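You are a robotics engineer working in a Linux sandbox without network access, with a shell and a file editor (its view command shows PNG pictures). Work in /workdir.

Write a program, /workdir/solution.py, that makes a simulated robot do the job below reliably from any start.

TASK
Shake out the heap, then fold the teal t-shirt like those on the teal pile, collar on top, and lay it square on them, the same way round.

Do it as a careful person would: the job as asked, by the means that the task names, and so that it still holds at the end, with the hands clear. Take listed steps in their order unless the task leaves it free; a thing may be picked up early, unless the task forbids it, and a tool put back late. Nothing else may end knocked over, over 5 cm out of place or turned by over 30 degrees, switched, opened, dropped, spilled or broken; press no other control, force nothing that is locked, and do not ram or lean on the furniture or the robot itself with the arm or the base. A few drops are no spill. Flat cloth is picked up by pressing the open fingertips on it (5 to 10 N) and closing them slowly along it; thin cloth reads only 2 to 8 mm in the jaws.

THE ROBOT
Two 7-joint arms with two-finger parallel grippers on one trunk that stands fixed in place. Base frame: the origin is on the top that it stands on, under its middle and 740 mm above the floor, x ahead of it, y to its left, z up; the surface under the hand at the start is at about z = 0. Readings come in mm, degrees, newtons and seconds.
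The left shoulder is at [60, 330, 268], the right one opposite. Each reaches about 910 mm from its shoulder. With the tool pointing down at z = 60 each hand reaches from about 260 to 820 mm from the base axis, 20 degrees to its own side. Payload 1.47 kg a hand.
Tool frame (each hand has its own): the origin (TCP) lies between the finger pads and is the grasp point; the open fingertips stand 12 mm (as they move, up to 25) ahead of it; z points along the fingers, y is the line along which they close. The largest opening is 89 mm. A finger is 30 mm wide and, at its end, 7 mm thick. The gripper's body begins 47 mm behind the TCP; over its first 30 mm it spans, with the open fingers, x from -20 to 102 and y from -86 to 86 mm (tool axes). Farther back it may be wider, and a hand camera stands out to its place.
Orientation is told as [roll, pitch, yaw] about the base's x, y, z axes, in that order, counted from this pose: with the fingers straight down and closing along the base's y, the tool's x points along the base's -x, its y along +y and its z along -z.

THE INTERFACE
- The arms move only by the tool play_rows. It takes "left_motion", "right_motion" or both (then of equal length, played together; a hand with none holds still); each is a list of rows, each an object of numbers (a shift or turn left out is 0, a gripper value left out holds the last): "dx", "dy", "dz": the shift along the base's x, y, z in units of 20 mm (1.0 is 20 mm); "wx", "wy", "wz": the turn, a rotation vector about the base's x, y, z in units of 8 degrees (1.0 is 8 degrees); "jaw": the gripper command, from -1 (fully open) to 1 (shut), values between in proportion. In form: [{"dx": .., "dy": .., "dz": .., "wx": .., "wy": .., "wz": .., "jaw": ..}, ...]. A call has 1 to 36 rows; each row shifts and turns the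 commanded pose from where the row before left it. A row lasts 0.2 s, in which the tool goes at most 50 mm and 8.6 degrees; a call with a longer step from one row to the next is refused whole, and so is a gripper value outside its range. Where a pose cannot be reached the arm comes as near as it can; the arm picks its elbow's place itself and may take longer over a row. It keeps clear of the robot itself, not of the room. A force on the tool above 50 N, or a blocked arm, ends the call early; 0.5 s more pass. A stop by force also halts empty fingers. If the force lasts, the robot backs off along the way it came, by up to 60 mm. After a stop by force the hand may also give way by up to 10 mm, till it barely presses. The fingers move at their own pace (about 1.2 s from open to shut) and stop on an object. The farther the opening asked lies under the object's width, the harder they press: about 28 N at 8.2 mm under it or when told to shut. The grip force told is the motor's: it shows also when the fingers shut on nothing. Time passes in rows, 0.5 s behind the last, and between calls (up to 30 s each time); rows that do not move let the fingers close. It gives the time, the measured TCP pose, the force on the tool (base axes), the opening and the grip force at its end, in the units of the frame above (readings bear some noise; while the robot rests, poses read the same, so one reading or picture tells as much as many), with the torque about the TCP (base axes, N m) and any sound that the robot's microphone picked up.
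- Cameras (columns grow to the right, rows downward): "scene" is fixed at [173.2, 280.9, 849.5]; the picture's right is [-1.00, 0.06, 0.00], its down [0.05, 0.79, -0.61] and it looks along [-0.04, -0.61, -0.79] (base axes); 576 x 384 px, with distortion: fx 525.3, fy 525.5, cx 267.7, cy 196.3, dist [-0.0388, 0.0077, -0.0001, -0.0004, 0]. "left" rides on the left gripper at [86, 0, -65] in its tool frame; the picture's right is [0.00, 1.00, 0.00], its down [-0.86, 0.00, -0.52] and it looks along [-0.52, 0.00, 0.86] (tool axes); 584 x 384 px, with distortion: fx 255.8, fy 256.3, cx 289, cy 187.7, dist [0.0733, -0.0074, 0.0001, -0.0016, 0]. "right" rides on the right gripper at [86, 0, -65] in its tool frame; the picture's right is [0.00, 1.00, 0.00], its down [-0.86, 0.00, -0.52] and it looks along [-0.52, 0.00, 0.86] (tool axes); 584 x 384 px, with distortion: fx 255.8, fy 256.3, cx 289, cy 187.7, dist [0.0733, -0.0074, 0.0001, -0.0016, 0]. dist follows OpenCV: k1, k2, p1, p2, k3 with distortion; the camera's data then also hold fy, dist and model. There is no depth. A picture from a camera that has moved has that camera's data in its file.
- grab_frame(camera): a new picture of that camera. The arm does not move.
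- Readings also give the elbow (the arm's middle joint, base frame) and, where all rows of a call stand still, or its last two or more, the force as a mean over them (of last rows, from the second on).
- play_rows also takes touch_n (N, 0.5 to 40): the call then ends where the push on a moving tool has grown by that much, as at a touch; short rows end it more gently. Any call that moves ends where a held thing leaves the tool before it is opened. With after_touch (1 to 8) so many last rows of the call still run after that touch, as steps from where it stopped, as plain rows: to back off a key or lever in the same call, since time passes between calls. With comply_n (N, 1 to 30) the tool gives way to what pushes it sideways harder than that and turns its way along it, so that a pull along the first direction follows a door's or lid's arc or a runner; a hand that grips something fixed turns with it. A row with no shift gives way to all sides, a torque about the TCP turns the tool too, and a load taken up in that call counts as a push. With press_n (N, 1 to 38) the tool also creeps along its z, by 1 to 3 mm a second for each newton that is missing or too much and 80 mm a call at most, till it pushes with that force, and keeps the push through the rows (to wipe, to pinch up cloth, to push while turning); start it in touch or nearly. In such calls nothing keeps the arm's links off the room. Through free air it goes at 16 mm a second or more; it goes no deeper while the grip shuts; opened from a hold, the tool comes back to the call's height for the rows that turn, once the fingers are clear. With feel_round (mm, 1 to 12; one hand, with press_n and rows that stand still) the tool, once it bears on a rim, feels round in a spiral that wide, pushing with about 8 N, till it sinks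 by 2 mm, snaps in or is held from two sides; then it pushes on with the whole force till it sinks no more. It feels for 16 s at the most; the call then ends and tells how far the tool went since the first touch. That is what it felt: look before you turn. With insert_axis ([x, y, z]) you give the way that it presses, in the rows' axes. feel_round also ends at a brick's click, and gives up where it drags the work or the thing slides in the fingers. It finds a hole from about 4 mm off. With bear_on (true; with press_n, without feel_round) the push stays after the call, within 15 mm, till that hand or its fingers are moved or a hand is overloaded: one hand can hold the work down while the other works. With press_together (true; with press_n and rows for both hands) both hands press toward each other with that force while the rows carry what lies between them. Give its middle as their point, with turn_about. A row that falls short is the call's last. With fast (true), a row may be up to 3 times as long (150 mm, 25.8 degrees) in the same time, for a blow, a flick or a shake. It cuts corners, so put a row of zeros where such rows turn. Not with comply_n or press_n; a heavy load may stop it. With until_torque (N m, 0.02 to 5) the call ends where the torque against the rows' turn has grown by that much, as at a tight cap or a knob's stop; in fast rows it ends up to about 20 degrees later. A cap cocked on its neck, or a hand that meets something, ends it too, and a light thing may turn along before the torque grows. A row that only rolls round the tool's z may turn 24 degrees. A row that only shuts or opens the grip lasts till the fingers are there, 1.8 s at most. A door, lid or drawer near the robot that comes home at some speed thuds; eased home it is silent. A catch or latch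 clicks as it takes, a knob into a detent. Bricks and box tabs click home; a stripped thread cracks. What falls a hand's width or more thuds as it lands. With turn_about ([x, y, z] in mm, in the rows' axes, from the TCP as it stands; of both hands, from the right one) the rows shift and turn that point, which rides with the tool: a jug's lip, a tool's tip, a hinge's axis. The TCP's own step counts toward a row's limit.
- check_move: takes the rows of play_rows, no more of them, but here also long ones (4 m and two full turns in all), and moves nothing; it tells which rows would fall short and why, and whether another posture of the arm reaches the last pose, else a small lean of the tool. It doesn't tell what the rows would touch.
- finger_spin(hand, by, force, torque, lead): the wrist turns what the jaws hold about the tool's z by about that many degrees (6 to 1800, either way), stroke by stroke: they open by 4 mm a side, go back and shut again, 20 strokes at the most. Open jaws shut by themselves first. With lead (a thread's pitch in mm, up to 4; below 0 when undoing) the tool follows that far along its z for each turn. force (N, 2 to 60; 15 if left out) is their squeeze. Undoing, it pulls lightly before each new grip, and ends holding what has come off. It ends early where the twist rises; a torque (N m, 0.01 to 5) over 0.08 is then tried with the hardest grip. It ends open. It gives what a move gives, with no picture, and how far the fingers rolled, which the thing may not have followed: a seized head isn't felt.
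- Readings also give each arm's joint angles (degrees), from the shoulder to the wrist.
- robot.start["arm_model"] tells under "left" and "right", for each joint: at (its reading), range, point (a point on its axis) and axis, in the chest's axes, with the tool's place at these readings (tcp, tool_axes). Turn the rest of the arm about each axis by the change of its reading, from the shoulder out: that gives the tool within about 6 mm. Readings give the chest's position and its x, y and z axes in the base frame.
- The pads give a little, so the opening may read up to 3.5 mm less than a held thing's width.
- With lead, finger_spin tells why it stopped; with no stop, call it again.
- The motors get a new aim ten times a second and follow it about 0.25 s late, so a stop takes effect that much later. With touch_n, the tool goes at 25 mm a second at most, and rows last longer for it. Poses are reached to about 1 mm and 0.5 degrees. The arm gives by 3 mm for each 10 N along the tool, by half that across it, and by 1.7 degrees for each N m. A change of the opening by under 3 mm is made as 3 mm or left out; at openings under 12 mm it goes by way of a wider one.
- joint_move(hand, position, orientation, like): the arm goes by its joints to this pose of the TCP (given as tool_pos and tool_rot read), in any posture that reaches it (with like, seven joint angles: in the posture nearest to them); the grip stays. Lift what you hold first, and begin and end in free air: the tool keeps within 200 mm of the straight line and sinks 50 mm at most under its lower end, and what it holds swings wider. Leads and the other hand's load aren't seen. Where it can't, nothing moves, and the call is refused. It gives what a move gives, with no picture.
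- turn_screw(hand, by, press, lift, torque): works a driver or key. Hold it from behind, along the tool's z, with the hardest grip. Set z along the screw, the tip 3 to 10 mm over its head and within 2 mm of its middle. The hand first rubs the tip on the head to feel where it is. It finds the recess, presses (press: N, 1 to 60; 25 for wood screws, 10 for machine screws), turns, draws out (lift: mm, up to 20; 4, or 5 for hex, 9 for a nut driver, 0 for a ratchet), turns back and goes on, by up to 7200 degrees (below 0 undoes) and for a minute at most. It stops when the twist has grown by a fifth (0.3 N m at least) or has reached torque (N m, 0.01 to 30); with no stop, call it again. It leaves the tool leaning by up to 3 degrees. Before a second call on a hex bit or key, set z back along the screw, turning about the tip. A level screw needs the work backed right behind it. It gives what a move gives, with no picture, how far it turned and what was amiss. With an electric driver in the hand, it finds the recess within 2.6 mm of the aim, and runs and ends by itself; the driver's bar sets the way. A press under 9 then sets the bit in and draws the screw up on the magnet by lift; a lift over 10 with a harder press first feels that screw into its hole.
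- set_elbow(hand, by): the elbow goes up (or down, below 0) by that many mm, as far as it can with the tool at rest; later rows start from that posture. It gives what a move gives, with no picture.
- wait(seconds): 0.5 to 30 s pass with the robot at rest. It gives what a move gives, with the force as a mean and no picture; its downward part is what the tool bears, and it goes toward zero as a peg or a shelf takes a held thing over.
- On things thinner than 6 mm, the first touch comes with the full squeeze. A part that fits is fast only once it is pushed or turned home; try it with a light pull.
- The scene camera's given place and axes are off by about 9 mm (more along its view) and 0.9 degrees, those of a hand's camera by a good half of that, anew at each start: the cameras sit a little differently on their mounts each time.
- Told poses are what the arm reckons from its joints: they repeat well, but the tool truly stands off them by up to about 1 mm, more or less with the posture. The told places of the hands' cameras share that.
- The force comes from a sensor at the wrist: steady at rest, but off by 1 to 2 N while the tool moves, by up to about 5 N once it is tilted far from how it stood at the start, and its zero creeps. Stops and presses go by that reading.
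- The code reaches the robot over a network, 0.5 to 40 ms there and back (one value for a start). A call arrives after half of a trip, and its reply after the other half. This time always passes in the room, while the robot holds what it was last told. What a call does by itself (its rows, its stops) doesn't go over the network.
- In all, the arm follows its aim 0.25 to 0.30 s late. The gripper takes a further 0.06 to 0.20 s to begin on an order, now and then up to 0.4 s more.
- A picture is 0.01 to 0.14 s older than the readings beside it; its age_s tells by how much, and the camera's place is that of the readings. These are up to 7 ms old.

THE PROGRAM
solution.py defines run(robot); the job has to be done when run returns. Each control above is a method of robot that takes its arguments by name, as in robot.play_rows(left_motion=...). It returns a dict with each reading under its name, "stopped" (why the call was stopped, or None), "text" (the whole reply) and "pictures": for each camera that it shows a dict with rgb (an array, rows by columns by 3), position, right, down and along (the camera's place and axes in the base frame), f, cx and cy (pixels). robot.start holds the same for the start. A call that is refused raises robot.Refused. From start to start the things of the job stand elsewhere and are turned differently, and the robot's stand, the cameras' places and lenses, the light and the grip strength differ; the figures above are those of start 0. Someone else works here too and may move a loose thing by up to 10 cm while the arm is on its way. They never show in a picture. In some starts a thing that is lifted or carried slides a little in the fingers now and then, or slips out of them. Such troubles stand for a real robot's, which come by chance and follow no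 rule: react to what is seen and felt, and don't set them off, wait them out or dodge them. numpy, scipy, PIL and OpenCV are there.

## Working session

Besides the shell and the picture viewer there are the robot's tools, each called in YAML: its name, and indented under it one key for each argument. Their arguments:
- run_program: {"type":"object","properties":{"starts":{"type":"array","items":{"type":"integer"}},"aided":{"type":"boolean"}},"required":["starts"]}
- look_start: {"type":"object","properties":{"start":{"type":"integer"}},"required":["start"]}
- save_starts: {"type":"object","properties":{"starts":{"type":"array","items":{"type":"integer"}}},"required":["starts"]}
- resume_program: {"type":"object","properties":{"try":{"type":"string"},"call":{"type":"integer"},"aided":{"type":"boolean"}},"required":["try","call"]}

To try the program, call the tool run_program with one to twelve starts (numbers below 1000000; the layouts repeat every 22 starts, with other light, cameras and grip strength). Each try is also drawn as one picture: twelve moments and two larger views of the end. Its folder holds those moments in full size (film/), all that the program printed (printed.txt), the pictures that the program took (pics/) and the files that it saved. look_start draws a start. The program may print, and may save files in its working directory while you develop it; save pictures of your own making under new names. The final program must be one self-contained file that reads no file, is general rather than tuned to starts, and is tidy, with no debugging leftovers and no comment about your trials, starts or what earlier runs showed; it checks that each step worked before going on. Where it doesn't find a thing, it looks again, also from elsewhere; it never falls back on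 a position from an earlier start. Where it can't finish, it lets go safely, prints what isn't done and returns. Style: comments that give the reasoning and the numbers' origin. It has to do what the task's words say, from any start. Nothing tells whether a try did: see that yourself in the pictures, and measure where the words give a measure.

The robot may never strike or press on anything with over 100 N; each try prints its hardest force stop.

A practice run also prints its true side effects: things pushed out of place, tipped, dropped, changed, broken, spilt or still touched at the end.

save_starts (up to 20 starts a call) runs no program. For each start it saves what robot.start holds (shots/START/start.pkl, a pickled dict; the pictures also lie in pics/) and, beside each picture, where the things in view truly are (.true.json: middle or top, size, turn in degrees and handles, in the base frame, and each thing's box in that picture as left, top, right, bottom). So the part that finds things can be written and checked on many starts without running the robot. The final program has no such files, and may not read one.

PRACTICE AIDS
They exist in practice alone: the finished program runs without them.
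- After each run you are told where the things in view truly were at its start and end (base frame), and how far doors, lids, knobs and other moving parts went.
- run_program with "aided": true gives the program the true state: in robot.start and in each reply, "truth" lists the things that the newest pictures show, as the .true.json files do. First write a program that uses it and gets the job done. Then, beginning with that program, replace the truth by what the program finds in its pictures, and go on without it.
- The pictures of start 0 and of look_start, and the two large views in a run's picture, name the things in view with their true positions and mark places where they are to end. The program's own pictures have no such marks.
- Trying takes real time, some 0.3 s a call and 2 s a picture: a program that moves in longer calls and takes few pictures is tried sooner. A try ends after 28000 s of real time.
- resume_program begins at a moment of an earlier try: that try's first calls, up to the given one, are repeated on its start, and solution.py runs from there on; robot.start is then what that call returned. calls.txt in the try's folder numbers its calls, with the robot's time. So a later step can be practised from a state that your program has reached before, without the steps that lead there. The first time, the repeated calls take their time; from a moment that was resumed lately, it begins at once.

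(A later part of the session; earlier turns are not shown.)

```bash
cd /workdir/dev; cat b_view.py c_shape.py
```

```text
from a_base import *

CELL = 2.0
MAP_X, MAP_Y = np.meshgrid(np.arange(-160, 700, CELL), np.arange(-800, 640, CELL), indexing="ij")


class View:
    """A picture with its camera, whose place and axes are put right by the mount's measured error."""

    def __init__(self, picture, mount=np.zeros(6)):
        self.rgb = np.asarray(picture["rgb"])
        told = np.array([picture["right"], picture["down"], picture["along"]], float)
        self.at = np.array(picture["position"], float) + mount[3:] @ told
        self.axes = turned(mount[:3]).T @ told
        self.lens = np.array([[picture["f"], 0, picture["cx"]], [0, picture.get("fy", picture["f"]), picture["cy"]], [0, 0, 1.0]])
        self.dist = np.array(picture.get("dist", np.zeros(5)), float)
        self.smooth = cv2.GaussianBlur(self.rgb.astype(np.float32), (0, 0), 0.7)

    def pixel(self, points):
        c = (np.asarray(points, float) - self.at) @ self.axes.T
        depth = np.maximum(c[..., 2], 1e-3)
        x, y = c[..., 0] / depth, c[..., 1] / depth
        k1, k2, p1, p2, k3 = self.dist
        r2 = np.minimum(x * x + y * y, 3.0)
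        grow = 1 + r2 * (k1 + r2 * (k2 + r2 * k3))
        u = x * grow + 2 * p1 * x * y + p2 * (r2 + 2 * x * x)
        v = y * grow + p1 * (r2 + 2 * y * y) + 2 * p2 * x * y
        return np.stack([u * self.lens[0, 0] + self.lens[0, 2], v * self.lens[1, 1] + self.lens[1, 2]], -1)

    def rays(self, pixels):
        """The pixels' directions in the camera's axes."""
        flat = cv2.undistortPoints(np.asarray(pixels, float).reshape(-1, 1, 2), self.lens, self.dist).reshape(-1, 2)
        return np.c_[flat, np.ones(len(flat))]

    def plan(self, z):
        """The picture as a map of the level z; black where it shows nothing."""
        uv = self.pixel(np.dstack([MAP_X, MAP_Y, np.full(MAP_X.shape, z)])).astype(np.float32)
        return cv2.remap(self.smooth, uv[..., 0], uv[..., 1], cv2.INTER_LINEAR)


def teal(plan):
    red, green = plan[..., 0], plan[..., 1]
    return (green - red) / (green + red + 20) > 0.2


def orange(plan):
    red, green = plan[..., 0], plan[..., 1]
    return (red - green) / (green + red + 20) > 0.15


def yellow(plan):
    green, blue = plan[..., 1], plan[..., 2]
    return ((green - blue) / (green + blue + 20) > 0.2) & ~orange(plan) & ~teal(plan)


def shirts(plan):
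    """Teal cloth with its print, which in places comes within a few mm of a fold."""
    cloth = teal(plan)
    print_ = yellow(plan) & ndi.binary_dilation(cloth, iterations=12)
    near_print = ndi.binary_dilation(ndi.binary_opening(print_), iterations=42)
    bridged = cv2.morphologyEx(cloth.astype(np.uint8), cv2.MORPH_CLOSE, cv2.getStructuringElement(cv2.MORPH_ELLIPSE, (31, 31)))
    return cloth | print_ | (near_print & (bridged > 0))


def cells(xy):
    return (np.asarray(xy, float) - [MAP_X[0, 0], MAP_Y[0, 0]]) / CELL


def places(mask):
    return np.c_[MAP_X[mask], MAP_Y[mask]]


def disc(centre, radius):
    return np.hypot(MAP_X - centre[0], MAP_Y - centre[1]) < radius


def patches(mask, least):
    """The mask's connected parts of at least so many square mm, the largest first, with their holes filled."""
    labels, n = ndi.label(ndi.binary_opening(mask))
    sizes = np.bincount(labels.ravel())[1:] * CELL ** 2
    return [ndi.binary_fill_holes(labels == i + 1) for i in np.argsort(-sizes) if sizes[i] >= least]


def outline(mask):
    rings = cv2.findContours(mask.astype(np.uint8), cv2.RETR_EXTERNAL, cv2.CHAIN_APPROX_NONE)[0]
    return max(rings, key=len)[:, 0, ::-1] * CELL + [MAP_X[0, 0], MAP_Y[0, 0]]


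def drawn(polygon, shape=MAP_X.shape):
    """A polygon, given in cells, as a mask."""
    canvas = np.zeros(shape, np.uint8)
    return cv2.fillPoly(canvas, [np.round(polygon[:, ::-1] * 16).astype(np.int32)], 1, shift=4) > 0


def read(field, xy):
    return ndi.map_coordinates(field.astype(np.float32, copy=False), cells(np.atleast_2d(xy)).T, order=1, mode="nearest", output=float)


def inside_by(mask):
    """Distance from a mask's edge in mm, above 0 within it."""
    mask = mask.astype(np.uint8)
    inner, outer = (cv2.distanceTransform(m, cv2.DIST_L2, 5) for m in (mask, 1 - mask))
    return cv2.GaussianBlur(CELL * (inner - outer - (mask - np.float32(0.5))), (0, 0), 1)


def mount_error(pictures):
    """How a hand's camera is turned and shifted on its mount, and the points that its pictures share."""
    views = [View(p) for p in pictures]
    sift, marks = cv2.SIFT_create(contrastThreshold=0.02, enable_precise_upscale=True), []
    for view in views:
        grey = cv2.normalize(cv2.cvtColor(view.rgb, cv2.COLOR_RGB2GRAY), None, 0, 255, cv2.NORM_MINMAX)
        keys, looks = sift.detectAndCompute(grey, None)
        pixels = np.array([k.pt for k in keys])
        marks.append((pixels, view.rays(pixels), np.sqrt(looks / looks.sum(1, keepdims=True))))
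    pairs = [(i, j, *marks[i][1][m.queryIdx], *marks[j][1][m.trainIdx])
             for i, j in itertools.combinations(range(len(views)), 2)
             for m, second in cv2.BFMatcher().knnMatch(marks[i][2], marks[j][2], k=2)
             if m.distance < 0.75 * second.distance and norm(marks[i][0][m.queryIdx] - marks[j][0][m.trainIdx]) > 6]
    pairs = np.array(pairs).reshape(-1, 8)
    first, second = pairs[:, :2].astype(int).T
    eyes, axes = np.array([v.at for v in views]), np.array([v.axes for v in views])

    def meeting(mount):
        eye = eyes + mount[3:] @ axes
        a, b = (np.einsum("ni,nij->nj", rays @ turned(mount[:3]).T, axes[k])
                for rays, k in ((pairs[:, 2:5], first), (pairs[:, 5:], second)))
        normal, base = np.cross(a, b), eye[second] - eye[first]
        size = norm(normal) + 1e-9
        distance = (np.cross(base, b) * normal).sum(1) / size ** 2
        return (base * normal).sum(1) / size, eye[first] + distance[:, None] * a, distance, size

    mount = np.zeros(6)
    miss, _, distance, _ = meeting(mount)
    sound = (np.abs(miss) < 40) & (distance > 150) & (distance < 1000)
    for scale in (8, 2, 0.7):
        mount = least_squares(lambda m: np.r_[meeting(m)[0][sound], 2 * m[:3], 0.3 * m[3:]], mount, loss="cauchy", f_scale=scale).x
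    miss, points, _, size = meeting(mount)
    return mount, points[sound & (np.abs(miss) < 1.5) & (size > 0.2)]
from b_view import *

# The flat shirt in its own axes: u across from the middle, v down from the neck's two points.
NECK, SHOULDER, CUFF_TOP, CUFF_LOW, ARMPIT, HEM = np.array([[57, 0], [150, 46], [264, 113], [214, 211], [173, 198], [173, 468.0]])
LENGTH = HEM[1]
MIDDLE = np.array([0.0, 215.0])


def both_sides(half):
    half = np.array(half)
    return np.vstack([[0, 14], half, half[::-1] * [-1, 1]])


def along(polygon, step=8.0):
    """Evenly spaced points on a polygon's edge."""
    ring = np.vstack([polygon, polygon[:1]])
    run = np.r_[0, np.cumsum(norm(np.diff(ring, axis=0)))]
    marks = np.arange(0, run[-1], step)
    return np.c_[np.interp(marks, run, ring[:, 0]), np.interp(marks, run, ring[:, 1])]


SHIRT = both_sides([NECK, SHOULDER, CUFF_TOP, CUFF_LOW, ARMPIT, HEM])
BODY = both_sides([NECK, SHOULDER, ARMPIT, HEM])
EDGE = along(SHIRT, 6)


Spot = collections.namedtuple("Spot", "xy outward down sure")


class Sight:
    """What a picture from above shows of the shirt."""

    def __init__(self, mask, known, gear, print_):
        self.mask, self.known, self.gear, self.print_, self.printed = mask, known, gear, print_, len(print_) * CELL ** 2
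        self.area = mask.sum() * CELL ** 2
        self.field = inside_by(mask)
        self.sure = inside_by(known)

    def drawn_in(self, xy, depth):
        """The nearest place that lies so deep within the outline."""
        deep = places(self.field >= depth)
        return xy if read(self.field, xy)[0] >= depth or not len(deep) else deep[norm(deep - xy).argmin()]

    def peak(self, guess, direction):
        """The point near a guess where the outline peaks in a direction, or None."""
        ring = outline(self.mask)
        near = ring[norm(ring - guess) < 45]
        if not len(near):
            return None
        tip = near[(near @ direction).argmax()]
        flanks = ring[np.abs(norm(ring - tip) - 26) < 4]
        return tip if ((tip - flanks) @ direction).min() > 3 and read(self.sure, tip)[0] > 10 else None

    def corners(self):
        """The outline's corners: tip, outward direction and sharpness (0 at a straight edge, 1 at a right angle)."""
        ring, cloth = outline(self.mask), places(self.mask)
        filled = 0
        for radius in (11, 22):
            round_ = cv2.getStructuringElement(cv2.MORPH_ELLIPSE, (2 * radius + 1,) * 2).astype(np.float32)
            filled = filled + read(cv2.filter2D(self.mask.astype(np.float32), -1, round_ / round_.sum()), ring) / 2
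        sharp = 4 * (0.53 - filled)
        peaks = (sharp == ndi.maximum_filter1d(sharp, 25, mode="wrap")) & (sharp > 0.2) & (read(self.sure, ring) > 10)
        return [(tip, unit(tip - cloth[norm(cloth - tip) < 40].mean(0)), s) for tip, s in zip(ring[peaks], sharp[peaks])]


class Lie:
    """How the shirt lies: flat but for one straight fold."""

    def __init__(self, turn, offset, x, y, facing):
        self.numbers = np.array([turn, offset, x, y, facing], float)
        self.turn, self.offset, self.origin, self.frame = rotation(turn), offset, np.array([x, y]), rotation(facing)
        self.match = 0.0

    def beyond(self, uv):
        """Shirt points in the fold's axes: how far from it (below 0 on the flap), how far along it."""
        return (np.atleast_2d(uv) - MIDDLE) @ self.turn.T + [self.offset, 0]

    def place(self, uv):
        q = self.beyond(uv)
        return np.c_[np.abs(q[:, 0]), q[:, 1]] @ self.frame.T + self.origin

    def direction(self, uv, step):
        """On the table, the direction of a step from a shirt point."""
        return unit(self.place(uv + unit(step))[0] - self.place(uv)[0])

    def covered(self, uv):
        """How deep each point lies within the part on the fold's other side."""
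        twins = (self.beyond(uv) * [-1, 1] - [self.offset, 0]) @ self.turn + MIDDLE
        return np.array([cv2.pointPolygonTest(SHIRT.astype(np.float32), (u, v), True) for u, v in twins.tolist()])

    def crease(self):
        """The fold's two ends as shirt points, the left one first."""
        q = self.beyond(EDGE)
        on = np.abs(q[:, 0]) < max(q[:, 0].min(), 0) + 14
        return EDGE[on][[q[on, 1].argmax(), q[on, 1].argmin()]]

    def mask(self):
        q = self.beyond(SHIRT)
        far = (MAP_X - self.origin[0]) * self.frame[0, 0] + (MAP_Y - self.origin[1]) * self.frame[1, 0] > 0
        return far & (drawn(cells(q @ self.frame.T + self.origin)) | drawn(cells(q * [-1, 1] @ self.frame.T + self.origin)))

    def refined(self, sight):
        lie = self
        for scale in (12, 5):
            bare = EDGE[(lie.covered(EDGE) < 0) & (read(sight.sure, lie.place(EDGE)) > 6)]
            crease = np.c_[np.zeros(30), np.linspace(*lie.beyond(lie.crease())[:, 1], 30)]
            crease = crease[read(sight.sure, crease @ lie.frame.T + lie.origin) > 6]
            start = lie.numbers

            def miss(numbers):
                trial = Lie(*numbers)
                points = np.vstack([trial.place(bare), crease @ trial.frame.T + trial.origin])
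                return np.r_[read(sight.field, points), [0.2, 0.1, 0.1, 0.1, 1.0] * (numbers - start)]

            lie = Lie(*least_squares(miss, start, loss="cauchy", f_scale=scale, x_scale=[1, 4, 4, 4, 1], max_nfev=30).x)
        model = lie.mask()
        lie.match = (model & sight.mask & sight.known).sum() / max(1, ((model | sight.mask) & sight.known).sum())
        return lie

    def spot(self, sight, uv):
        """Where a shirt point lies and whether the outline near it bears that out; None if it doesn't lie free."""
        centre, near = self.place(uv)[0], EDGE[norm(EDGE - uv) < 110]
        points = self.place(near)
        points = points[(self.covered(near) < 0) & (read(sight.sure, points) > 4)] - centre
        if self.covered(uv)[0] > -22 or read(sight.sure, centre)[0] < 15 or len(points) < 0.3 * len(near):
            return None

        def miss(move):
            return read(sight.field, points @ rotation(move[2]).T + centre + move[:2])

        move = np.zeros(3)
        for scale in (10, 3):
            move = least_squares(lambda m: np.r_[miss(m), [0.1, 0.1, 0.25] * m], move, loss="cauchy", f_scale=scale).x
        agree = np.sum(np.abs(miss(move)) < 6) / max(len(points), 0.6 * len(near))
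        sure = agree > 0.65 and norm(move[:2]) < 50 and abs(move[2]) < 25
        xy = sight.drawn_in(centre + sure * move[:2], 17)
        note("spot", np.array(uv), xy, move, agree)
        across, down = (rotation(sure * move[2]) @ self.direction(uv, step) for step in ([np.sign(uv[0]), 0], [0, 1]))
        return Spot(xy, across, down, sure) if norm(xy - centre) < 70 else None


def fold_through(left, right):
    """The turn and offset of the lie whose fold runs through the shirt points that the two hands held."""
    turn = 90 - heading(left - right)
    offset = ((MIDDLE - left) @ rotation(turn).T)[0]
    return (turn, offset) if offset >= 0 else (-turn, -offset)


class Matcher:
    STEP, DEEP, WIDE = 8.0, 68, 84

    def __init__(self):
        lies, excess, due = [], [], []
        for turn in range(0, 360, 5):
            for offset in range(0, 290, 10):
                lie = Lie(turn, offset, 0, 0, 0)
                ends = lie.beyond(lie.crease())
                if np.ptp(ends[:, 1]) > 180 and ends[:, 0].min() < 14:
                    mid = ends[:, 1].mean()
                    whole, body = (self.raster(lie.beyond(p) - [0, mid]) for p in (SHIRT, BODY))
                    lies.append((turn, offset, mid, np.ptp(ends[:, 1])))
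                    due.append(0.5 * (whole + body))
                    excess.append(1 - whole - due[-1])
        self.lies, self.excess, self.due = np.array(lies), np.array(excess, np.float32), np.array(due, np.float32)

    def raster(self, q):
        fine = drawn(q / (self.STEP / 2) + [2 * self.DEEP - 0.5, self.WIDE - 0.5], (4 * self.DEEP, 2 * self.WIDE))
        fine = fine[2 * self.DEEP:] | fine[:2 * self.DEEP][::-1]
        return fine.reshape(self.DEEP, 2, self.WIDE, 2).mean((1, 3), dtype=np.float32).ravel()

    def fit(self, sight, left, right, expected=None):
        """The lie that best explains a sight, with its fold near the line between these two points."""
        origin, facing = (left + right) / 2, heading(left - right) - 90
        b, a = np.meshgrid(np.arange(-7, self.DEEP + 7) + 0.5, np.arange(-8, self.WIDE + 8) - self.WIDE / 2 + 0.5, indexing="ij")
        grid = self.STEP * np.c_[b.ravel(), a.ravel()] @ rotation(facing).T + origin
        seen, known = (read(ndi.uniform_filter(m.astype(np.float32), 4), grid).reshape(b.shape).astype(np.float32)
                       for m in (sight.mask & sight.known, sight.known))
        shifts = np.array(list(itertools.product(range(15), range(17))))
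        seen_at, known_at = (np.array([m[i:i + self.DEEP, j:j + self.WIDE].ravel() for i, j in shifts]) for m in (seen, known))
        shifts = self.STEP * (shifts - [7, 8])
        cost = self.excess @ seen_at.T + self.due @ known_at.T + (seen.sum() - seen_at.sum(1))
        cost += (norm(shifts) / 10) ** 2 + ((self.lies[:, 3:] - norm(left - right) - 45) / 15) ** 2
        if expected:
            cost += (wrap(self.lies[:, :1] - expected[0]) / 2) ** 2 + ((self.lies[:, 1:2] - expected[1]) / 6) ** 2
        found = []
        for _ in range(1 if expected else 3):
            k, s = np.unravel_index(cost.argmin(), cost.shape)
            turn, offset, mid, _ = self.lies[k]
            found.append(Lie(turn, offset, *(origin + rotation(facing) @ (shifts[s] - [0, mid])), facing).refined(sight))
            cost[np.abs(wrap(self.lies[:, 0] - turn)) <= 20] = np.inf
        return max(found, key=lambda lie: lie.match)


class Block:
    """A folded shirt's rectangle: its middle, the heading toward its collar, and its length and width."""

    def __init__(self, middle, toward_collar, size):
        self.middle, self.heading, self.size = np.array(middle, float), toward_collar, np.array(size, float)
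        self.frame = rotation(toward_collar)

    def numbers(self):
        return np.r_[self.middle, self.heading]

    def point(self, ahead, aside):
        return self.middle + self.frame @ [ahead, aside]

    def local(self, xy):
        return (xy - self.middle) @ self.frame

    def outside(self, xy):
        """How far points lie outside the rectangle, below 0 within it."""
        return (np.abs(self.local(xy)) - self.size / 2).max(-1)

    def corners(self, margin=0.0):
        return np.array([[1, 1], [1, -1], [-1, -1], [-1, 1]]) * (self.size / 2 + margin) @ self.frame.T + self.middle

    def mask(self, margin):
        return drawn(cells(self.corners(margin)))

    def moved(self, shift, turn=0.0):
        return Block(self.middle + shift, self.heading + turn, self.size)

    def fitted(self, field):
        """The rectangle of this size whose edges best follow an outline."""
        def miss(n):
            return read(field, along(self.moved(n[:2], n[2]).corners()))

        n = least_squares(miss, np.zeros(3), loss="cauchy", f_scale=4, diff_step=None, x_scale=[1, 1, 0.5]).x
        return self.moved(n[:2], n[2])

    def __repr__(self):
        return f"<{np.round(self.middle)} {self.heading:.1f} {np.round(self.size)}>"


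class Folded(Block):
    """The rectangle that a picture shows, how well the cloth fills it, and where the print lies on it."""

    def __init__(self, mask, gear, about):
        cloth, ring = places(mask), outline(mask)
        angles = about + np.arange(-45, 45, 0.5)
        boxes = [np.percentile(cloth[::5] @ rotation(a), [1.5, 98.5], axis=0) for a in angles]
        best = np.argmin([(high - low).prod() for low, high in boxes])
        low, high = np.percentile(cloth @ rotation(angles[best]), [1.5, 98.5], axis=0)
        super().__init__(rotation(angles[best]) @ (low + high) / 2, angles[best], (high - low) / 0.97)
        self.filled = len(cloth) * CELL ** 2 / self.size.prod()
        self.sticks_out = self.outside(ring).max()
        self.gear = self.local(gear.mean(0)) if len(gear) > 400 else None

    def __repr__(self):
        return Block.__repr__(self) + f" fill {self.filled:.2f} out {self.sticks_out:.0f} gear {self.gear}"


# A push: the face (in degrees from the collar's), its length, and its bend as a part of the tightest.
PUSHES = np.array(list(itertools.product((0, 90, 180, 270), (30, 55, 85, 120), (-1, -0.5, 0, 0.5, 1))))
PUSH_RADIUS = 175.0
PILE_HALF = np.array([122.0, 107.0])


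def pushed(piles, pushes, part):
    """Piles (x, y, heading) after that part of their pushes, where the TCP then is, and the pushed face's heading."""
    face, length, bend = pushes.T
    turn = np.degrees(part * length * bend / PUSH_RADIUS)
    normal = piles[:, 2] + face + turn
    middle = piles[:, :2] - (part * length * way(normal - turn / 2)).T
    tcp = middle + ((np.where(face % 180, *PILE_HALF[::-1]) + 20) * way(normal) + 62 * bend * way(normal + 90)).T
    return np.c_[middle, piles[:, 2] + turn], tcp, normal


def extent(headings):
    """How far piles with these headings reach from their middles along x and y."""
    cos, sin = np.abs(way(headings))
    return PILE_HALF @ [cos, sin], PILE_HALF @ [sin, cos]


def first_pushes(pile, home, foot, far):
    """The pushes that begin the best series of up to five toward home, best first; none if nothing is to be gained."""
    rear, wall = np.minimum(home[:2] - extent(home[2]) - 30, [20, -600])

    def miss(piles):
        return np.hypot(18, np.hypot(norm(piles[:, :2] - home[:2]), 1.6 * (piles[:, 2] - home[2])))

    def cramped(piles, tcp, normal):
        to_foot, (half_x, half_y) = foot - piles[:, :2], extent(piles[:, 2])
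        local = np.abs([(to_foot * way(piles[:, 2] + turn).T).sum(1) for turn in (0, 90)]).T
        wrist = tcp + 75 * way(normal).T
        wound = wrap(normal - heading((tcp - foot).T) + 180)
        return np.max([np.zeros(len(piles)), 75 - norm(np.maximum(local - PILE_HALF, 0)), piles[:, 0] + half_x - far,
                       rear - piles[:, 0] + half_x, wall - piles[:, 1] + half_y, wall + 60 - wrist[:, 1], tcp[:, 0] + 60 - far,
                       210 - norm(wrist - foot), 190 - norm(tcp - foot), np.abs(wound) - 160], axis=0)

    piles, costs, firsts, best = pile[None], np.zeros(1), None, np.full(len(PUSHES), np.inf)
    for _ in range(6):
        old, push = np.divmod(np.arange(len(piles) * len(PUSHES)), len(PUSHES))
        steps = [pushed(piles[old], PUSHES[push], part) for part in (0, 1)]
        piles, costs = steps[-1][0], costs[old] + 7 + sum(cramped(*step) for step in steps)
        firsts = push if firsts is None else firsts[old]
        np.minimum.at(best, firsts, costs + miss(piles))
        order = np.argsort(costs + 0.1 * miss(piles))
        order = order[costs[order] + 7 < best.min() - 18]
        keep = order[np.sort(np.unique(np.round(piles[order] / [16, 16, 8]) @ [1, 1e3, 1e6], return_index=True)[1])][:4000]
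        piles, costs, firsts = piles[keep], costs[keep], firsts[keep]
    return [PUSHES[i] for i in np.argsort(best) if best[i] < miss(pile[None])[0]]
```

```bash
cd /workdir/dev; cat d_cell.py; cat dbg.py
```

```text
from c_shape import *

PILE_SIZE, PILE_GEAR, PILE_TOP = np.array([222.0, 197.0]), np.array([-45.0, 19.0]), 41.0


def looking_down(p, yaw):
    """The hand's camera looks 31 degrees off the fingers, so this lean sets it straight down."""
    return Pose(p, yaw, -31 * way(yaw))


def ready(hand):
    return Pose([300, 270 * SIDE[hand], 290], 90 * SIDE[hand])


def aside(hand):
    return Pose([330, 400 * SIDE[hand], 400], 90 * SIDE[hand], (0, -20 * SIDE[hand]))


def overhead(hand):
    return looking_down([280, 170 * SIDE[hand], 530], 90 * SIDE[hand])


def approach(pose):
    return [pose.back(130), pose]


def gears(plan):
    """The middles of the yellow gears that show on teal cloth."""
    return [places(gear).mean(0) for gear in patches(yellow(plan) & shirts(plan), 1500)]


class Grip:
    """Where to pinch, along which heading the jaws shut, by how many degrees that may be off, from what opening,
    and how high the cloth's bed lies."""

    def __init__(self, xy, across, play, opening=56.0, level=0.0):
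        self.xy, self.across, self.play, self.opening, self.level = np.array(xy, float), across, play, opening, level


class Cell:
    """The work place, and the looks and grips that all steps use."""

    def __init__(self, robot):
        self.robot, self.arms = robot, Arms(robot)
        self.mount = {h: np.zeros(6) for h in HANDS}
        self.far, self.pile = None, None
        self.held = []

    def picture(self, hand):
        reply = self.robot.grab_frame(camera=hand)
        note("look", reply["pictures"][hand], reply.get("truth"), self.mount[hand])
        return reply["pictures"][hand]

    def look(self, hand):
        return View(self.picture(hand), self.mount[hand])

    def survey(self):
        arms, points = self.arms, []
        arms.swing("right", ready("right").but(by=[0, -100, 100]))
        for hand in HANDS:
            s, pictures = SIDE[hand], [self.robot.start["pictures"][hand]]
            arms.swing(hand, looking_down([380, 160 * s, 420], 30 * s))
            pictures.append(self.picture(hand))
            for pose in (Pose([330, 20 * s, 380], 90 * s, (20, -31 * s)), overhead(hand), looking_down([380, 100 * s, 420], 150 * s)):
                arms.go({hand: pose})
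                pictures.append(self.picture(hand))
            self.mount[hand], shared = mount_error(pictures)
            points.append(shared)
            arms.go({hand: ready(hand).but(by=[0, 60 * s, 60])})
        x, _, z = np.vstack(points).T
        feet = (x - 0.57 * z)[(z > 15) & (z < 270) & (x > 380)]
        self.far = np.median(feet)
        note("survey", self.mount["left"], self.mount["right"], self.far, len(feet))

    def pile_view(self, shift=(0, 0)):
        above = np.array([260.0, -520.0]) if self.pile is None else np.maximum(self.pile.middle, [200, -540])
        self.arms.travel("right", looking_down(at(above + shift + [0, 40], 380), -270))
        if self.arms.gap("right") < OPEN - 5:
            self.arms.fingers({"right": OPEN})
        return self.look("right")

    def find_pile(self):
        for shift in ((0, 0), (70, 80), (0, 120)):
            plan = self.pile_view(shift).plan(PILE_TOP - 3)
            cloth = shirts(plan)
            field = inside_by(cloth)
            guesses = [Block(gear - rotation(angle) @ PILE_GEAR, angle, PILE_SIZE) for gear in gears(plan)
                       if gear[1] < -200 or self.pile and norm(gear - self.pile.middle) < 120 for angle in range(-180, 180, 3)]
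            scores = [np.mean(np.exp(-(read(field, along(guess.corners())) / 14) ** 2)) for guess in guesses]
            if scores and max(scores) > 0.4:
                self.pile = guesses[np.argmax(scores)].fitted(inside_by(ndi.binary_fill_holes(cloth)))
                note("pile", self.pile, max(scores))
                return
        raise Trouble("the pile isn't seen")

    def sight(self, hand, level, unsure=None):
        """The shirt as a hand sees it from where it is."""
        view = self.look(hand)
        plan = view.plan(level)
        known = (MAP_X < self.far + 12) & ~self.pile.mask(14) & (plan.sum(2) > 0)
        shown = known.copy()
        other = self.arms.pose[OTHER[hand]]
        for centre, radius in zip(other.points(BALLS[:, :3]), BALLS[:, 3]):
            if centre[2] < view.at[2] - 100:
                scale = view.at[2] / (view.at[2] - centre[2])
                known &= ~disc(view.at + scale * (centre - view.at), 1.25 * scale * radius)
        found = patches(shirts(plan * shown[..., None]), 6000)
        if not found:
            return None
        inner = ndi.binary_erosion(found[0], iterations=3)
        light = plan[..., 0] > 1.8 * np.median(plan[found[0], 0])
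        return Sight(found[0], known if unsure is None else known & ~unsure, places(inner & yellow(plan)), places(inner & light & ~teal(plan)))

    def roomy(self, pose, opening):
        """Whether the gripper's body clears the table and the leaflets."""
        wide = 44 + opening / 2
        x, _, z = pose.points([[-20, wide, -47], [-20, -wide, -47], [20, wide, -47], [20, -wide, -47], [102, 30, -47],
                               [102, -30, -47], [15, opening / 2 + 8, 22], [-15, opening / 2 + 8, 22],
                               [15, -opening / 2 - 8, 22], [-15, -opening / 2 - 8, 22]]).T
        return z[:6].min() > 14 and (x - 0.57 * np.maximum(z, 0)).max() < self.far - 5

    def pinch_poses(self, hand, grip, yaw_wanted):
        """The tool poses for a grip with their costs, the most natural first."""
        foot, found = self.arms.foot[hand], []
        reach = norm(grip.xy - foot)
        for half, off, tilt in itertools.product(range(-4, 5), np.unique(grip.play * np.linspace(-1, 1, 5)),
                                                 (0, 12, -12, 22, -22, 32, -32)):
            yaw, lean = grip.across - 90 + 180 * half + off, np.radians(abs(tilt))
            pose = Pose(at(grip.xy, 10 + 21 * np.cos(lean) + 15 * np.sin(lean)), yaw, tilt * way(yaw))
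            if abs(self.arms.wound(hand, pose)) > 158:
                continue
            wrist = norm(pose.back(269).p[:2] - foot)
            if 185 < wrist < 720 and wrist > min(reach - 30, 330) and self.roomy(pose, grip.opening):
                cost = abs(yaw - yaw_wanted) / 70 + abs(off) / 20 + abs(tilt) / 14 + max(0, 225 - wrist) / 15
                found.append((cost, pose.but(by=grip.level * UP)))
        return sorted(found, key=lambda option: option[0])

    def plan_pinch(self, grips, yaws, then):
        """Poses for the grips from which the paths that then(poses) gives can be gone, or None."""
        options = [self.pinch_poses(h, g, yaws[h])[:24] for h, g in grips.items()]
        patience = 100
        for choice in sorted(itertools.product(*options), key=lambda c: sum(cost for cost, _ in c)):
            poses = dict(self.arms.pose, **{h: pose for h, (_, pose) in zip(grips, choice)})
            if hands_apart(*poses.values()) < 15:
                continue
            after = then(poses)
            verdict = self.arms.can({h: (approach(poses[h]) if h in grips else [poses[h]] * 2) + after[h] for h in after})
            if verdict:
                return {h: poses[h] for h in grips}
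            patience -= 1 if verdict is None else 20
            if patience <= 0:
                break
        note("no plan", [(h, g.xy, round(g.across), len(o)) for (h, g), o in zip(grips.items(), options)])
        return None

    def pinch(self, poses, openings):
        note("pinch", poses)
        self.arms.go({h: approach(p) for h, p in poses.items()}, openings)
        self.arms.play({h: [{}, {}, {"jaw": 1}, {}] for h in poses}, press_n=5)
        self.held += list(poses)
        self.check_grips()

    def check_grips(self):
        empty = [h for h in self.held if self.arms.gap(h) < 1.2]
        if empty:
            raise Trouble(f"the {empty[0]} hand holds no cloth")

    def let_go(self, hands, opening=48.0):
        self.arms.fingers({h: max(opening, self.arms.gap(h)) for h in hands})
        self.held = [h for h in self.held if h not in hands]

    def get_clear(self, hand):
        """Frees a hand that can't go straight home: some step off the cloth, then by the joints."""
        arms = self.arms
        outward, own_side = at(unit(arms.pose[hand].p[:2] - arms.foot[hand]), 0), at([0, SIDE[hand]], 0)
        for step in (120 * UP, 90 * outward + 90 * UP, 150 * own_side + 30 * UP, 90 * outward + 30 * UP, 40 * UP):
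            if arms.pose[hand].p[2] < 160 and arms.can({hand: arms.pose[hand].but(by=step)}):
                arms.move({hand: arms.pose[hand].but(by=step)})
        return arms.swing(hand, ready(hand))

    def withdraw(self, goals):
        """Takes empty hands up and out of the work to these poses."""
        arms = self.arms
        for hand, goal in goals.items():
            if arms.pose[hand].p[2] > 200 and abs(arms.pose[hand].yaw - goal.yaw) > 120:
                arms.swing(hand, goal)
        goals = {h: goal for h, goal in goals.items() if norm(arms.pose[h].p - goal.p) > 5}
        if not goals:
            return
        between_hands = arms.pose["left"].p - arms.pose["right"].p
        apart = unit(between_hands) * max(0, 250 - norm(between_hands)) / 2
        for out in (90, 35):
            raised = {h: arms.pose[h].back(out if arms.pose[h].p[2] < 200 else 0) for h in goals}
            clear = {h: raised[h].but(by=SIDE[h] * apart) for h in goals}
            paths = {h: [raised[h], clear[h], clear[h].toward(goal, 0.5).but(z=max(220, arms.pose[h].p[2])), goal]
                     for h, goal in goals.items()}
            if arms.can(paths) and arms.move(paths, dict.fromkeys(goals, OPEN)):
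                break
        else:
            waiting = sorted(goals, key=lambda h: -norm(arms.pose[h].p[:2] - arms.foot[h]))
            for hand in 3 * waiting:
                if hand in waiting and self.get_clear(hand):
                    waiting.remove(hand)
            if waiting:
                raise Trouble(f"the {waiting[0]} arm can't get clear")
            arms.go(goals)
        for hand in goals:
            arms.untwist(hand)
import time, pickle, os, sys, numpy as np
import a_base
from c_shape import Block
np.set_printoptions(suppress=True,precision=1,linewidth=170,legacy='1.25')
T0=time.time(); N=[0]; TRUTH=[None]; LOG=[None]; JOB=[None]
def note(tag,*a):
    if LOG[0] is None: LOG[0]=open('log.txt','w',buffering=1)
    f=LOG[0]
    if tag in('play','swing'):
        l=a[0].reply
        print(f"[{time.time()-T0:.0f}|{l['clock']}|c{a[0].robot._n-1}] {tag}",*a[1:],file=f)
        for h in('left','right'): print('    ',h[0],a[0].measured(h),'F',l[h+'_contact_force'],'gap',l[h+'_finger_gap'],l[h+'_grip_force'],[round(x) for x in l[h+'_joint angles']],file=f)
        ex=[x for x in l['text'].split('\n') if not x.startswith(('left_','right_','chest','clock','left joints','right joints','stops so far'))]
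        if ex and ex[0] and not 'changed by as much' in ex[0]: print('  !! ',ex,file=f)
    elif tag=='job': JOB[0]=a[0]
    elif tag=='scene':
        r=a[0].grab_frame(camera='scene'); note('look',r['pictures']['scene'],r.get('truth'),np.zeros(6))
    elif tag=='look':
        N[0]+=1; TRUTH[0]=a[1]
        pickle.dump((a[0],a[1],a[2]),open(f'v{N[0]:03d}.pkl','wb'))
        t=[t for t in a[1] or [] if t['name']=='teal t-shirt']
        j=JOB[0]
        print('look',N[0],f'c{j.robot._n-1}' if j else '',*( [np.array(t[0]['own_corners']).astype(int).tolist(),'neck',t[0]['neck'],t[0]['lies_open']] if t else []),file=f)
        if j: pickle.dump({k:v for k,v in j.__dict__.items() if k not in('robot','arms','matcher')}|{'pose':j.arms.pose},open(f's{N[0]:03d}.pkl','wb'))
    elif tag=='lie':
        s,l=a
        if s is None: return
        pickle.dump((np.packbits(s.mask),np.packbits(s.known),s.printed,None if l is None else (l.numbers,l.match)),open(f'l{N[0]:03d}.pkl','wb'))
        print('# lie','area',int(s.mask.sum()*4/1000),'print',s.printed,*([l.numbers,round(l.match,3),l.crease().astype(int).tolist()] if l else []),file=f)
    else: print('#',tag,*[round(float(x),2) if isinstance(x,float) else x for x in a],file=f)
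def start_no(): return int(os.getcwd().split('start')[-1].split('_')[0])
a_base.HOOK[0]=note
def restore(robot,run,look):
    """The job as it stood at that look of that run."""
    import e_job
    st=pickle.load(open(f'/workdir/shots/{int(run.split("start")[1])%22}/start.pkl','rb'))
    robot.start={**st,**robot.wait(seconds=0.5)}
    job=e_job.Job(robot); d=pickle.load(open(f'/workdir/runs/{run}/s{look:03d}.pkl','rb'))
    job.arms.pose=d.pop('pose'); job.__dict__.update(d); job.pile_home=d.get('pile_home') or job.pile; job.pile=Block(job.pile.middle,job.pile.heading,job.pile.size); note('job',job); N[0]=look-1
    return job
```

```bash
cd /workdir/dev; sed -n 1,320p e_job.py
```

```text
from d_cell import *

HANG_Z = 535.0
GEAR_V, PRINT = 162.0, np.array([0.0, 185.0])
HALF_V, STRIP_Y = 240.0, 100.0
STRIP = np.array([469.0, 198.0])
HEM_HOLD, SHOULDER_HOLD = np.array([150.0, LENGTH - 20]), np.array([125.0, 52.0])
STRIP_GEAR, PACKET_GEAR = np.array([87.0, 2.0]), np.array([-39.0, 2.0])
FOLD_HOLDS = np.array([[103, 39], [99, LENGTH - 20]])
TURN_RADIUS = 100.0
ROUNDS = 28

Laid = collections.namedtuple("Laid", "ends pleats expected span")


def corner_grip(corner):
    tip, outward, _ = corner
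    return Grip(tip - 15 * outward, heading(outward) + 90, 40, 50)


def neat_stack(stack):
    return (stack.gear is not None and np.all(np.abs(stack.gear - PACKET_GEAR) < [22, 32]) and stack.sticks_out < 18
            and np.all(stack.size < PILE_SIZE + [28, 24]))


class Job(Cell):
    def __init__(self, robot):
        super().__init__(robot)
        self.matcher = Matcher()
        self.towel_home = None
        self.laid, self.sides_folded = None, False
        self.face_up = False
        self.guesses = self.flips = 0
        self.rounds = 0
        self.pile_home, self.pile_away, self.pile_covered = None, False, False

    # ---- the towel
    def find_towel(self, near):
        """The towel's middle, looked for from above that place first."""
        for y in (near[1], 0, 350):
            self.withdraw({"left": looking_down([280, np.clip(y, 170, 400), 530], 90), "right": ready("right")})
            found = patches(orange(self.look("left").plan(25.0)) & (MAP_X < self.far + 15) & (MAP_X > 60), 5000)
            if found:
                return places(found[0]).mean(0)
        raise Trouble("the towel isn't seen")

    def move_towel(self, source, goal):
        """Carries the towel without turning it; says whether the fingers had got hold of it."""
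        arms, grasp = self.arms, Pose(at(source, 36), 90)
        arms.go({"left": [grasp.but(z=200), grasp.but(z=90), grasp]}, {"left": OPEN})
        arms.fingers({"left": 0})
        caught = arms.gap("left") > 1.2
        if caught:
            ends = [grasp.but(p=at(p - [30, 0], 130)) for p in (source, goal)]
            if not arms.move({"left": ends + [grasp.but(p=at(goal, 70)), grasp.but(p=at(goal, 42))]}):
                note("towel move ended early")
        arms.fingers({"left": OPEN})
        return caught

    def clear_towel(self):
        parking, place, carried = np.array([self.far - 130, 460]), (0, 0), False
        for _ in range(5):
            place = self.find_towel(place)
            note("towel", place)
            if place[1] > 400:
                return
            if not carried:
                self.towel_home = place
            carried |= self.move_towel(place, parking)
            place = parking
        raise Trouble("the towel is still in the way")

    def return_towel(self):
        place = (0, 460)
        for _ in range(5):
            place = self.find_towel(place)
            note("towel", place, self.towel_home)
            if norm(place - self.towel_home) < 28:
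                return
            self.move_towel(place, self.towel_home)
            place = self.towel_home
        raise Trouble("the towel isn't back in its place")

    # ---- hanging and laying
    def shake(self):
        self.arms.play({h: [{"dz": -4}, {"dz": 4}] * 3 + [{}] for h in self.held}, fast=True)
        self.check_grips()

    def trail_path(self, hand, pose):
        s, x = SIDE[hand], min(300, self.far - 170)
        return [pose.back(60), Pose([x, 0.5 * pose.p[1], 330], 90 * s, (0, -10 * s)), Pose([x, -60 * s, 660], 90 * s, (0, -50 * s))]

    def trail(self, lift):
        """Shakes the shirt by one hand and draws it out along the table."""
        arms, (hand,) = self.arms, self.held
        s, x = SIDE[hand], min(300, self.far - 170)
        note("trail", hand)
        self.laid, self.face_up, self.guesses, self.flips = None, False, 0, 0
        self.withdraw({OTHER[hand]: aside(OTHER[hand])})
        arms.go({hand: self.trail_path(hand, arms.pose[hand])[0 if lift else 2:]})
        self.shake()
        arms.go({hand: [Pose([x, -200 * s, 600], 90 * s, (0, -50 * s)), Pose([x, 60 * s, 440], 90 * s, (0, -35 * s)),
                        Pose([x, 310 * s, 150], 90 * s, (0, -15 * s))]})
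        self.check_grips()

    def centre_y(self):
        return float(np.clip(self.pile.corners()[:, 1].max() + 250, 0, 25))

    def span(self):
        return norm(self.arms.pose["left"].p - self.arms.pose["right"].p)

    def hang_paths(self, poses):
        a, b = (poses[h].p[:2] for h in HANDS)
        span, lean = max(norm(a - b), 245), (max(0, self.far - 490) / 4, 0)
        paths = {h: [poses[h].back(70)] for h in HANDS}
        for s, z in ((0.25, 210), (0.65, 360), (1, HANG_Z)):
            middle = (1 - s) * (a + b) / 2 + s * np.array([self.far - 45, self.centre_y()])
            half = ((1 - s) * norm(a - b) + s * span) / 2 * way(90 + (1 - s) * wrap(heading(a - b) - 90))
            for h in HANDS:
                paths[h].append(poses[h].toward(Pose(poses[h].p, 90 * SIDE[h], lean), s).but(p=at(middle + SIDE[h] * half, z)))
        return paths

    def hang(self):
        """Lifts the shirt by both hands, draws it taut and shakes it."""
        arms = self.arms
        arms.go(self.hang_paths(arms.pose))
        self.check_grips()
        apart = (610 - self.span()) / 2
        slack = arms.move({h: arms.pose[h].but(by=[0, SIDE[h] * apart, 0]) for h in HANDS}, step=5, touch_n=1.5)
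        self.check_grips()
        if slack:
            raise Trouble("the shirt doesn't come taut")
        arms.go({h: arms.pose[h].but(by=[0, -SIDE[h] * 7, 0]) for h in HANDS})
        self.shake()

    def abreast(self, x, z, lean_x=0.0, widest=400.0, centre=None):
        """Both hands on a line across the table, as far apart as they are, each leaning clear of its own column."""
        poses = {}
        for h in HANDS:
            xy = np.array([x, np.clip((centre or self.centre_y()) + SIDE[h] * self.span() / 2, -widest, widest)])
            inward = self.arms.foot[h] - xy
            lean = np.clip((250 - norm(inward)) / 4.5, 0, np.clip((self.span() - 250) / 4.5, 0, 25))
            poses[h] = Pose(at(xy, z), 90 * SIDE[h], lean * unit(inward) + [lean_x, 0])
        return poses

    def lay(self, points=None):
        """Lays the hanging shirt down toward the robot; points are the shirt points that the hands should hold."""
        arms, span, start = self.arms, self.span(), self.far - 5
        expected, depth = None, 450 if span < 330 else 350
        if points is not None and -85 < span - norm(points[0] - points[1]) < 45:
            expected = fold_through(*points)
            whole, body = (Lie(*expected, 0, 0, 0).beyond(part)[:, 0].max() for part in (SHIRT, BODY))
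            depth = np.clip(start - 95, min(body + 30, whole), whole)
        for nearest in (90, 105, 130, 170, 220):
            end = max(nearest, start - depth - 5)
            pleats = max(0, depth + 5 - (start - end))
            marks = [self.abreast(start, depth + 25), self.abreast(end + 120, pleats + 160, widest=245),
                     self.abreast(end, pleats + 48, widest=200), self.abreast(end, 42, widest=200)]
            paths = {h: [mark[h] for mark in marks] for h in HANDS}
            if arms.can({h: p + [p[-1].back(35)] for h, p in paths.items()}):
                break
        else:
            raise Trouble("no room to lay the shirt down")
        note("lay", span, float(depth), float(end), float(pleats), expected is not None)
        arms.go(paths, step=36)
        self.check_grips()
        ends = [np.array([end - pleats - 12, self.centre_y() + SIDE[h] * span / 2]) for h in HANDS]
        self.laid = Laid(ends, MAP_X < end + 35 if pleats > 30 else None, expected, span)
        self.face_up = not self.face_up

    def lay_lengthwise(self, points):
        """Lays the shirt down by one side. If the hands' distance belies the points, the hem's hand keeps its hold."""
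        self.lay(points)
        self.flips += 1
        self.let_go(HANDS if self.laid.expected else ["left"])

    def lay_and_keep(self, hand):
        """Lays the shirt down and keeps hold with one hand; at the hem that has to be the right one."""
        self.lay()
        self.let_go(["left" if self.laid.span < 330 else OTHER[hand]])

    def look_down(self, level=5.0):
        hand = OTHER[self.held[0]] if self.held else "left"
        above = overhead(hand).but(by=[0, STRIP_Y if self.sides_folded else 0, 0])
        self.withdraw({hand: above} if self.held else {"left": above, "right": ready("right")})
        return self.sight(hand, level, self.laid and self.laid.pleats)

    def put_down(self):
        """Lowers whatever the hands hold and lets go of it."""
        arms = self.arms
        low = {h: arms.pose[h].but(z=70) for h in self.held if arms.pose[h].p[2] > 140 and arms.gap(h) > 1.2}
        for pose in low.values():
            pose.p[0] = np.clip(pose.p[0], 240, self.far - 130)
            pose.p[1] = np.clip(pose.p[1], -200, 260)
            pose.lean *= 0
        if low and not (arms.can(low) and arms.move(low)):
            keeper = min(low)
            self.let_go([OTHER[keeper]])
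            arms.swing(keeper, Pose([270, 150 * SIDE[keeper], 220], 90 * SIDE[keeper]))
        self.laid = None
        self.let_go(HANDS)
        self.withdraw({h: ready(h) for h in HANDS})

    # ---- opening out
    def take_pair(self, grips, hands=None):
        """Pinches with the free hand or with both, so that both hold the shirt; gives the hand of each grip, or None."""
        orders = [[OTHER[self.held[0]]]] if len(grips) == 1 else [HANDS, HANDS[::-1]]
        for hands in [hands] if hands else orders:
            order = dict(zip(hands, grips))
            xy = {h: order[h].xy if h in order else self.arms.pose[h].p[:2] for h in HANDS}
            turn = wrap(heading(xy["left"] - xy["right"]) - 90)
            if abs(turn) > 105 or norm(xy["left"] - xy["right"]) < 215:
                continue
            if len(order) == 2 and self.held:
                keeper = self.held[0]
                self.let_go([keeper])
                self.withdraw({keeper: ready(keeper)})
            poses = self.plan_pinch(order, {h: 90 * SIDE[h] + turn for h in order}, self.hang_paths)
            if poses:
                self.pinch(poses, {h: grip.opening for h, grip in order.items()})
                return hands
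        return None

    def judge_face(self, sight, lie):
        """The print tells which face is up; where pleats or the flap may hide it, the count of turns has to."""
        place = lie.place(PRINT)[0]
        if lie.beyond(PRINT)[0, 0] > 0 and np.sum(norm(sight.print_ - place) < 85) * CELL ** 2 > 700:
            self.face_up = True
        elif sight.printed < 200 and lie.covered(PRINT)[0] < 10 and read(sight.sure, place)[0] > 35:
            self.face_up = False

    def fold_grips(self, sight, lie, side):
        """The grips on the line where a side is to be folded under, or None unless the outline bears both out."""
        top, hem = (lie.spot(sight, uv) for uv in FOLD_HOLDS * [side, 1])
        if not (top and hem and hem.sure):
            return None
        from_neck = (FOLD_HOLDS[0] - NECK) @ [top.outward, top.down]
        neck = sight.peak(top.xy - from_neck, -top.down)
        if neck is None and not top.sure:
            return None
        xy = top.xy if neck is None else neck + from_neck
        if abs(norm(xy - hem.xy) - norm(FOLD_HOLDS[1] - FOLD_HOLDS[0])) > 35:
            return None
        return [Grip(p, heading(xy - hem.xy) + 90, 0) for p in (xy, hem.xy)]

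    def side_grips(self, sight, lie, side, by_hem):
        """Grips at a side's shoulder and, unless a hand holds it already, at its hem."""
        spots = [lie.spot(sight, uv * [side, 1]) for uv in [SHOULDER_HOLD, HEM_HOLD][:2 - by_hem]]
        if not spots[0] or not (spots[0].sure or self.laid.expected):
            return None
        grips = [Grip(spot.xy, heading(spot.outward), 40) for spot in spots if spot and spot.sure or spot is spots[0]]
        if len(grips) < len(spots):
            cloth = places(sight.field > 17)
            cloth = cloth[(cloth - grips[0].xy) @ spots[0].outward > -90]
            xy = cloth[(cloth @ (spots[0].down + 0.4 * spots[0].outward)).argmax()]
            if not 280 < norm(xy - grips[0].xy) < 440:
                return None
            grips.append(Grip(xy, heading(xy - grips[0].xy) + 90, 20))
        return grips

    def take_side(self, sight, lie):
        """Takes the shirt by the hem and the shoulder of one side, to fold the sides under or to lay it more open."""
        far_side = max((1, -1), key=lambda s: lie.beyond([s * 100, 240])[0, 0])
        outward, down = (lie.direction(np.array([far_side * 150, 240]), step) for step in ([far_side, 0], [0, 1]))
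        lengthwise = outward[0] > 0.75 and down[1] < 0
        grips = lengthwise and self.fold_grips(sight, lie, far_side)
        if grips and self.take_pair(grips, HANDS):
            smooth = lie.match > 0.935 - 0.01 * self.flips
            note("hold", "fold" if self.face_up and smooth else "flip")
            self.hang()
            self.fold_sides() if self.face_up and smooth else self.lay_lengthwise(FOLD_HOLDS)
            return True
        for side in (far_side, -far_side):
            by_hem = self.held == ["right"] and norm(lie.crease()[1] - HEM_HOLD * [side, 1]) < 90
            grips = (by_hem or lengthwise and side == far_side) and self.side_grips(sight, lie, side, by_hem)
            if grips and self.take_pair(grips, HANDS[:len(grips)]):
                note("hold", "side", len(grips))
                self.hang()
                self.lay_lengthwise([SHOULDER_HOLD, HEM_HOLD])
                return True
        return outward[0] > 0.75 and down[1] > 0 and lie.match > 0.85 and self.turn_round(sight, lie, far_side)

    def turn_round(self, sight, lie, side):
        """A shirt with its hem to the left is laid open by its far side, which bares both hem corners, and then taken by these."""
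        if self.held == ["left"] and norm(lie.crease()[0] - HEM_HOLD * [-side, 1]) < 90:
            corner = lie.spot(sight, HEM_HOLD * [side, 1])
            if corner and self.take_pair([Grip(corner.xy, heading(corner.down), 40)]):
                note("hold", "round2")
                self.flips = 0
                self.hang()
                self.lay_and_keep("right")
                return True
        grips = self.side_grips(sight, lie, side, False)
        if not (grips and self.take_pair(grips, HANDS[::-1])):
            return False
        note("hold", "round1")
        self.hang()
        self.lay([HEM_HOLD, SHOULDER_HOLD])
        self.flips += 3
        self.let_go(["right"])
        return True

    def take_hem(self, sight, lie):
        """Takes a shirt that was laid down by its sleeves by both hem corners."""
        spots = [lie.spot(sight, HEM_HOLD * [side, 1]) for side in (1, -1)]
        if not (all(spots) and any(spot.sure for spot in spots) and all(spot.down[0] > 0.8 for spot in spots)):
            return False
        for grips in ([Grip(spot.xy, heading(spot.down), 40) for spot in spots],
                      [Grip(spot.xy - 6 * spot.down, heading(spot.outward), 40, 46) for spot in spots]):
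            if self.take_pair(grips):
                note("hold", "hem")
                self.flips = 0
                self.hang()
                self.lay_and_keep("right")
                return True
        return False

    def take_shoulder(self, sight):
        """With the shirt laid down by its hem and the right corner still held, takes the shoulder of that side."""
        cloth = places(sight.mask)
```

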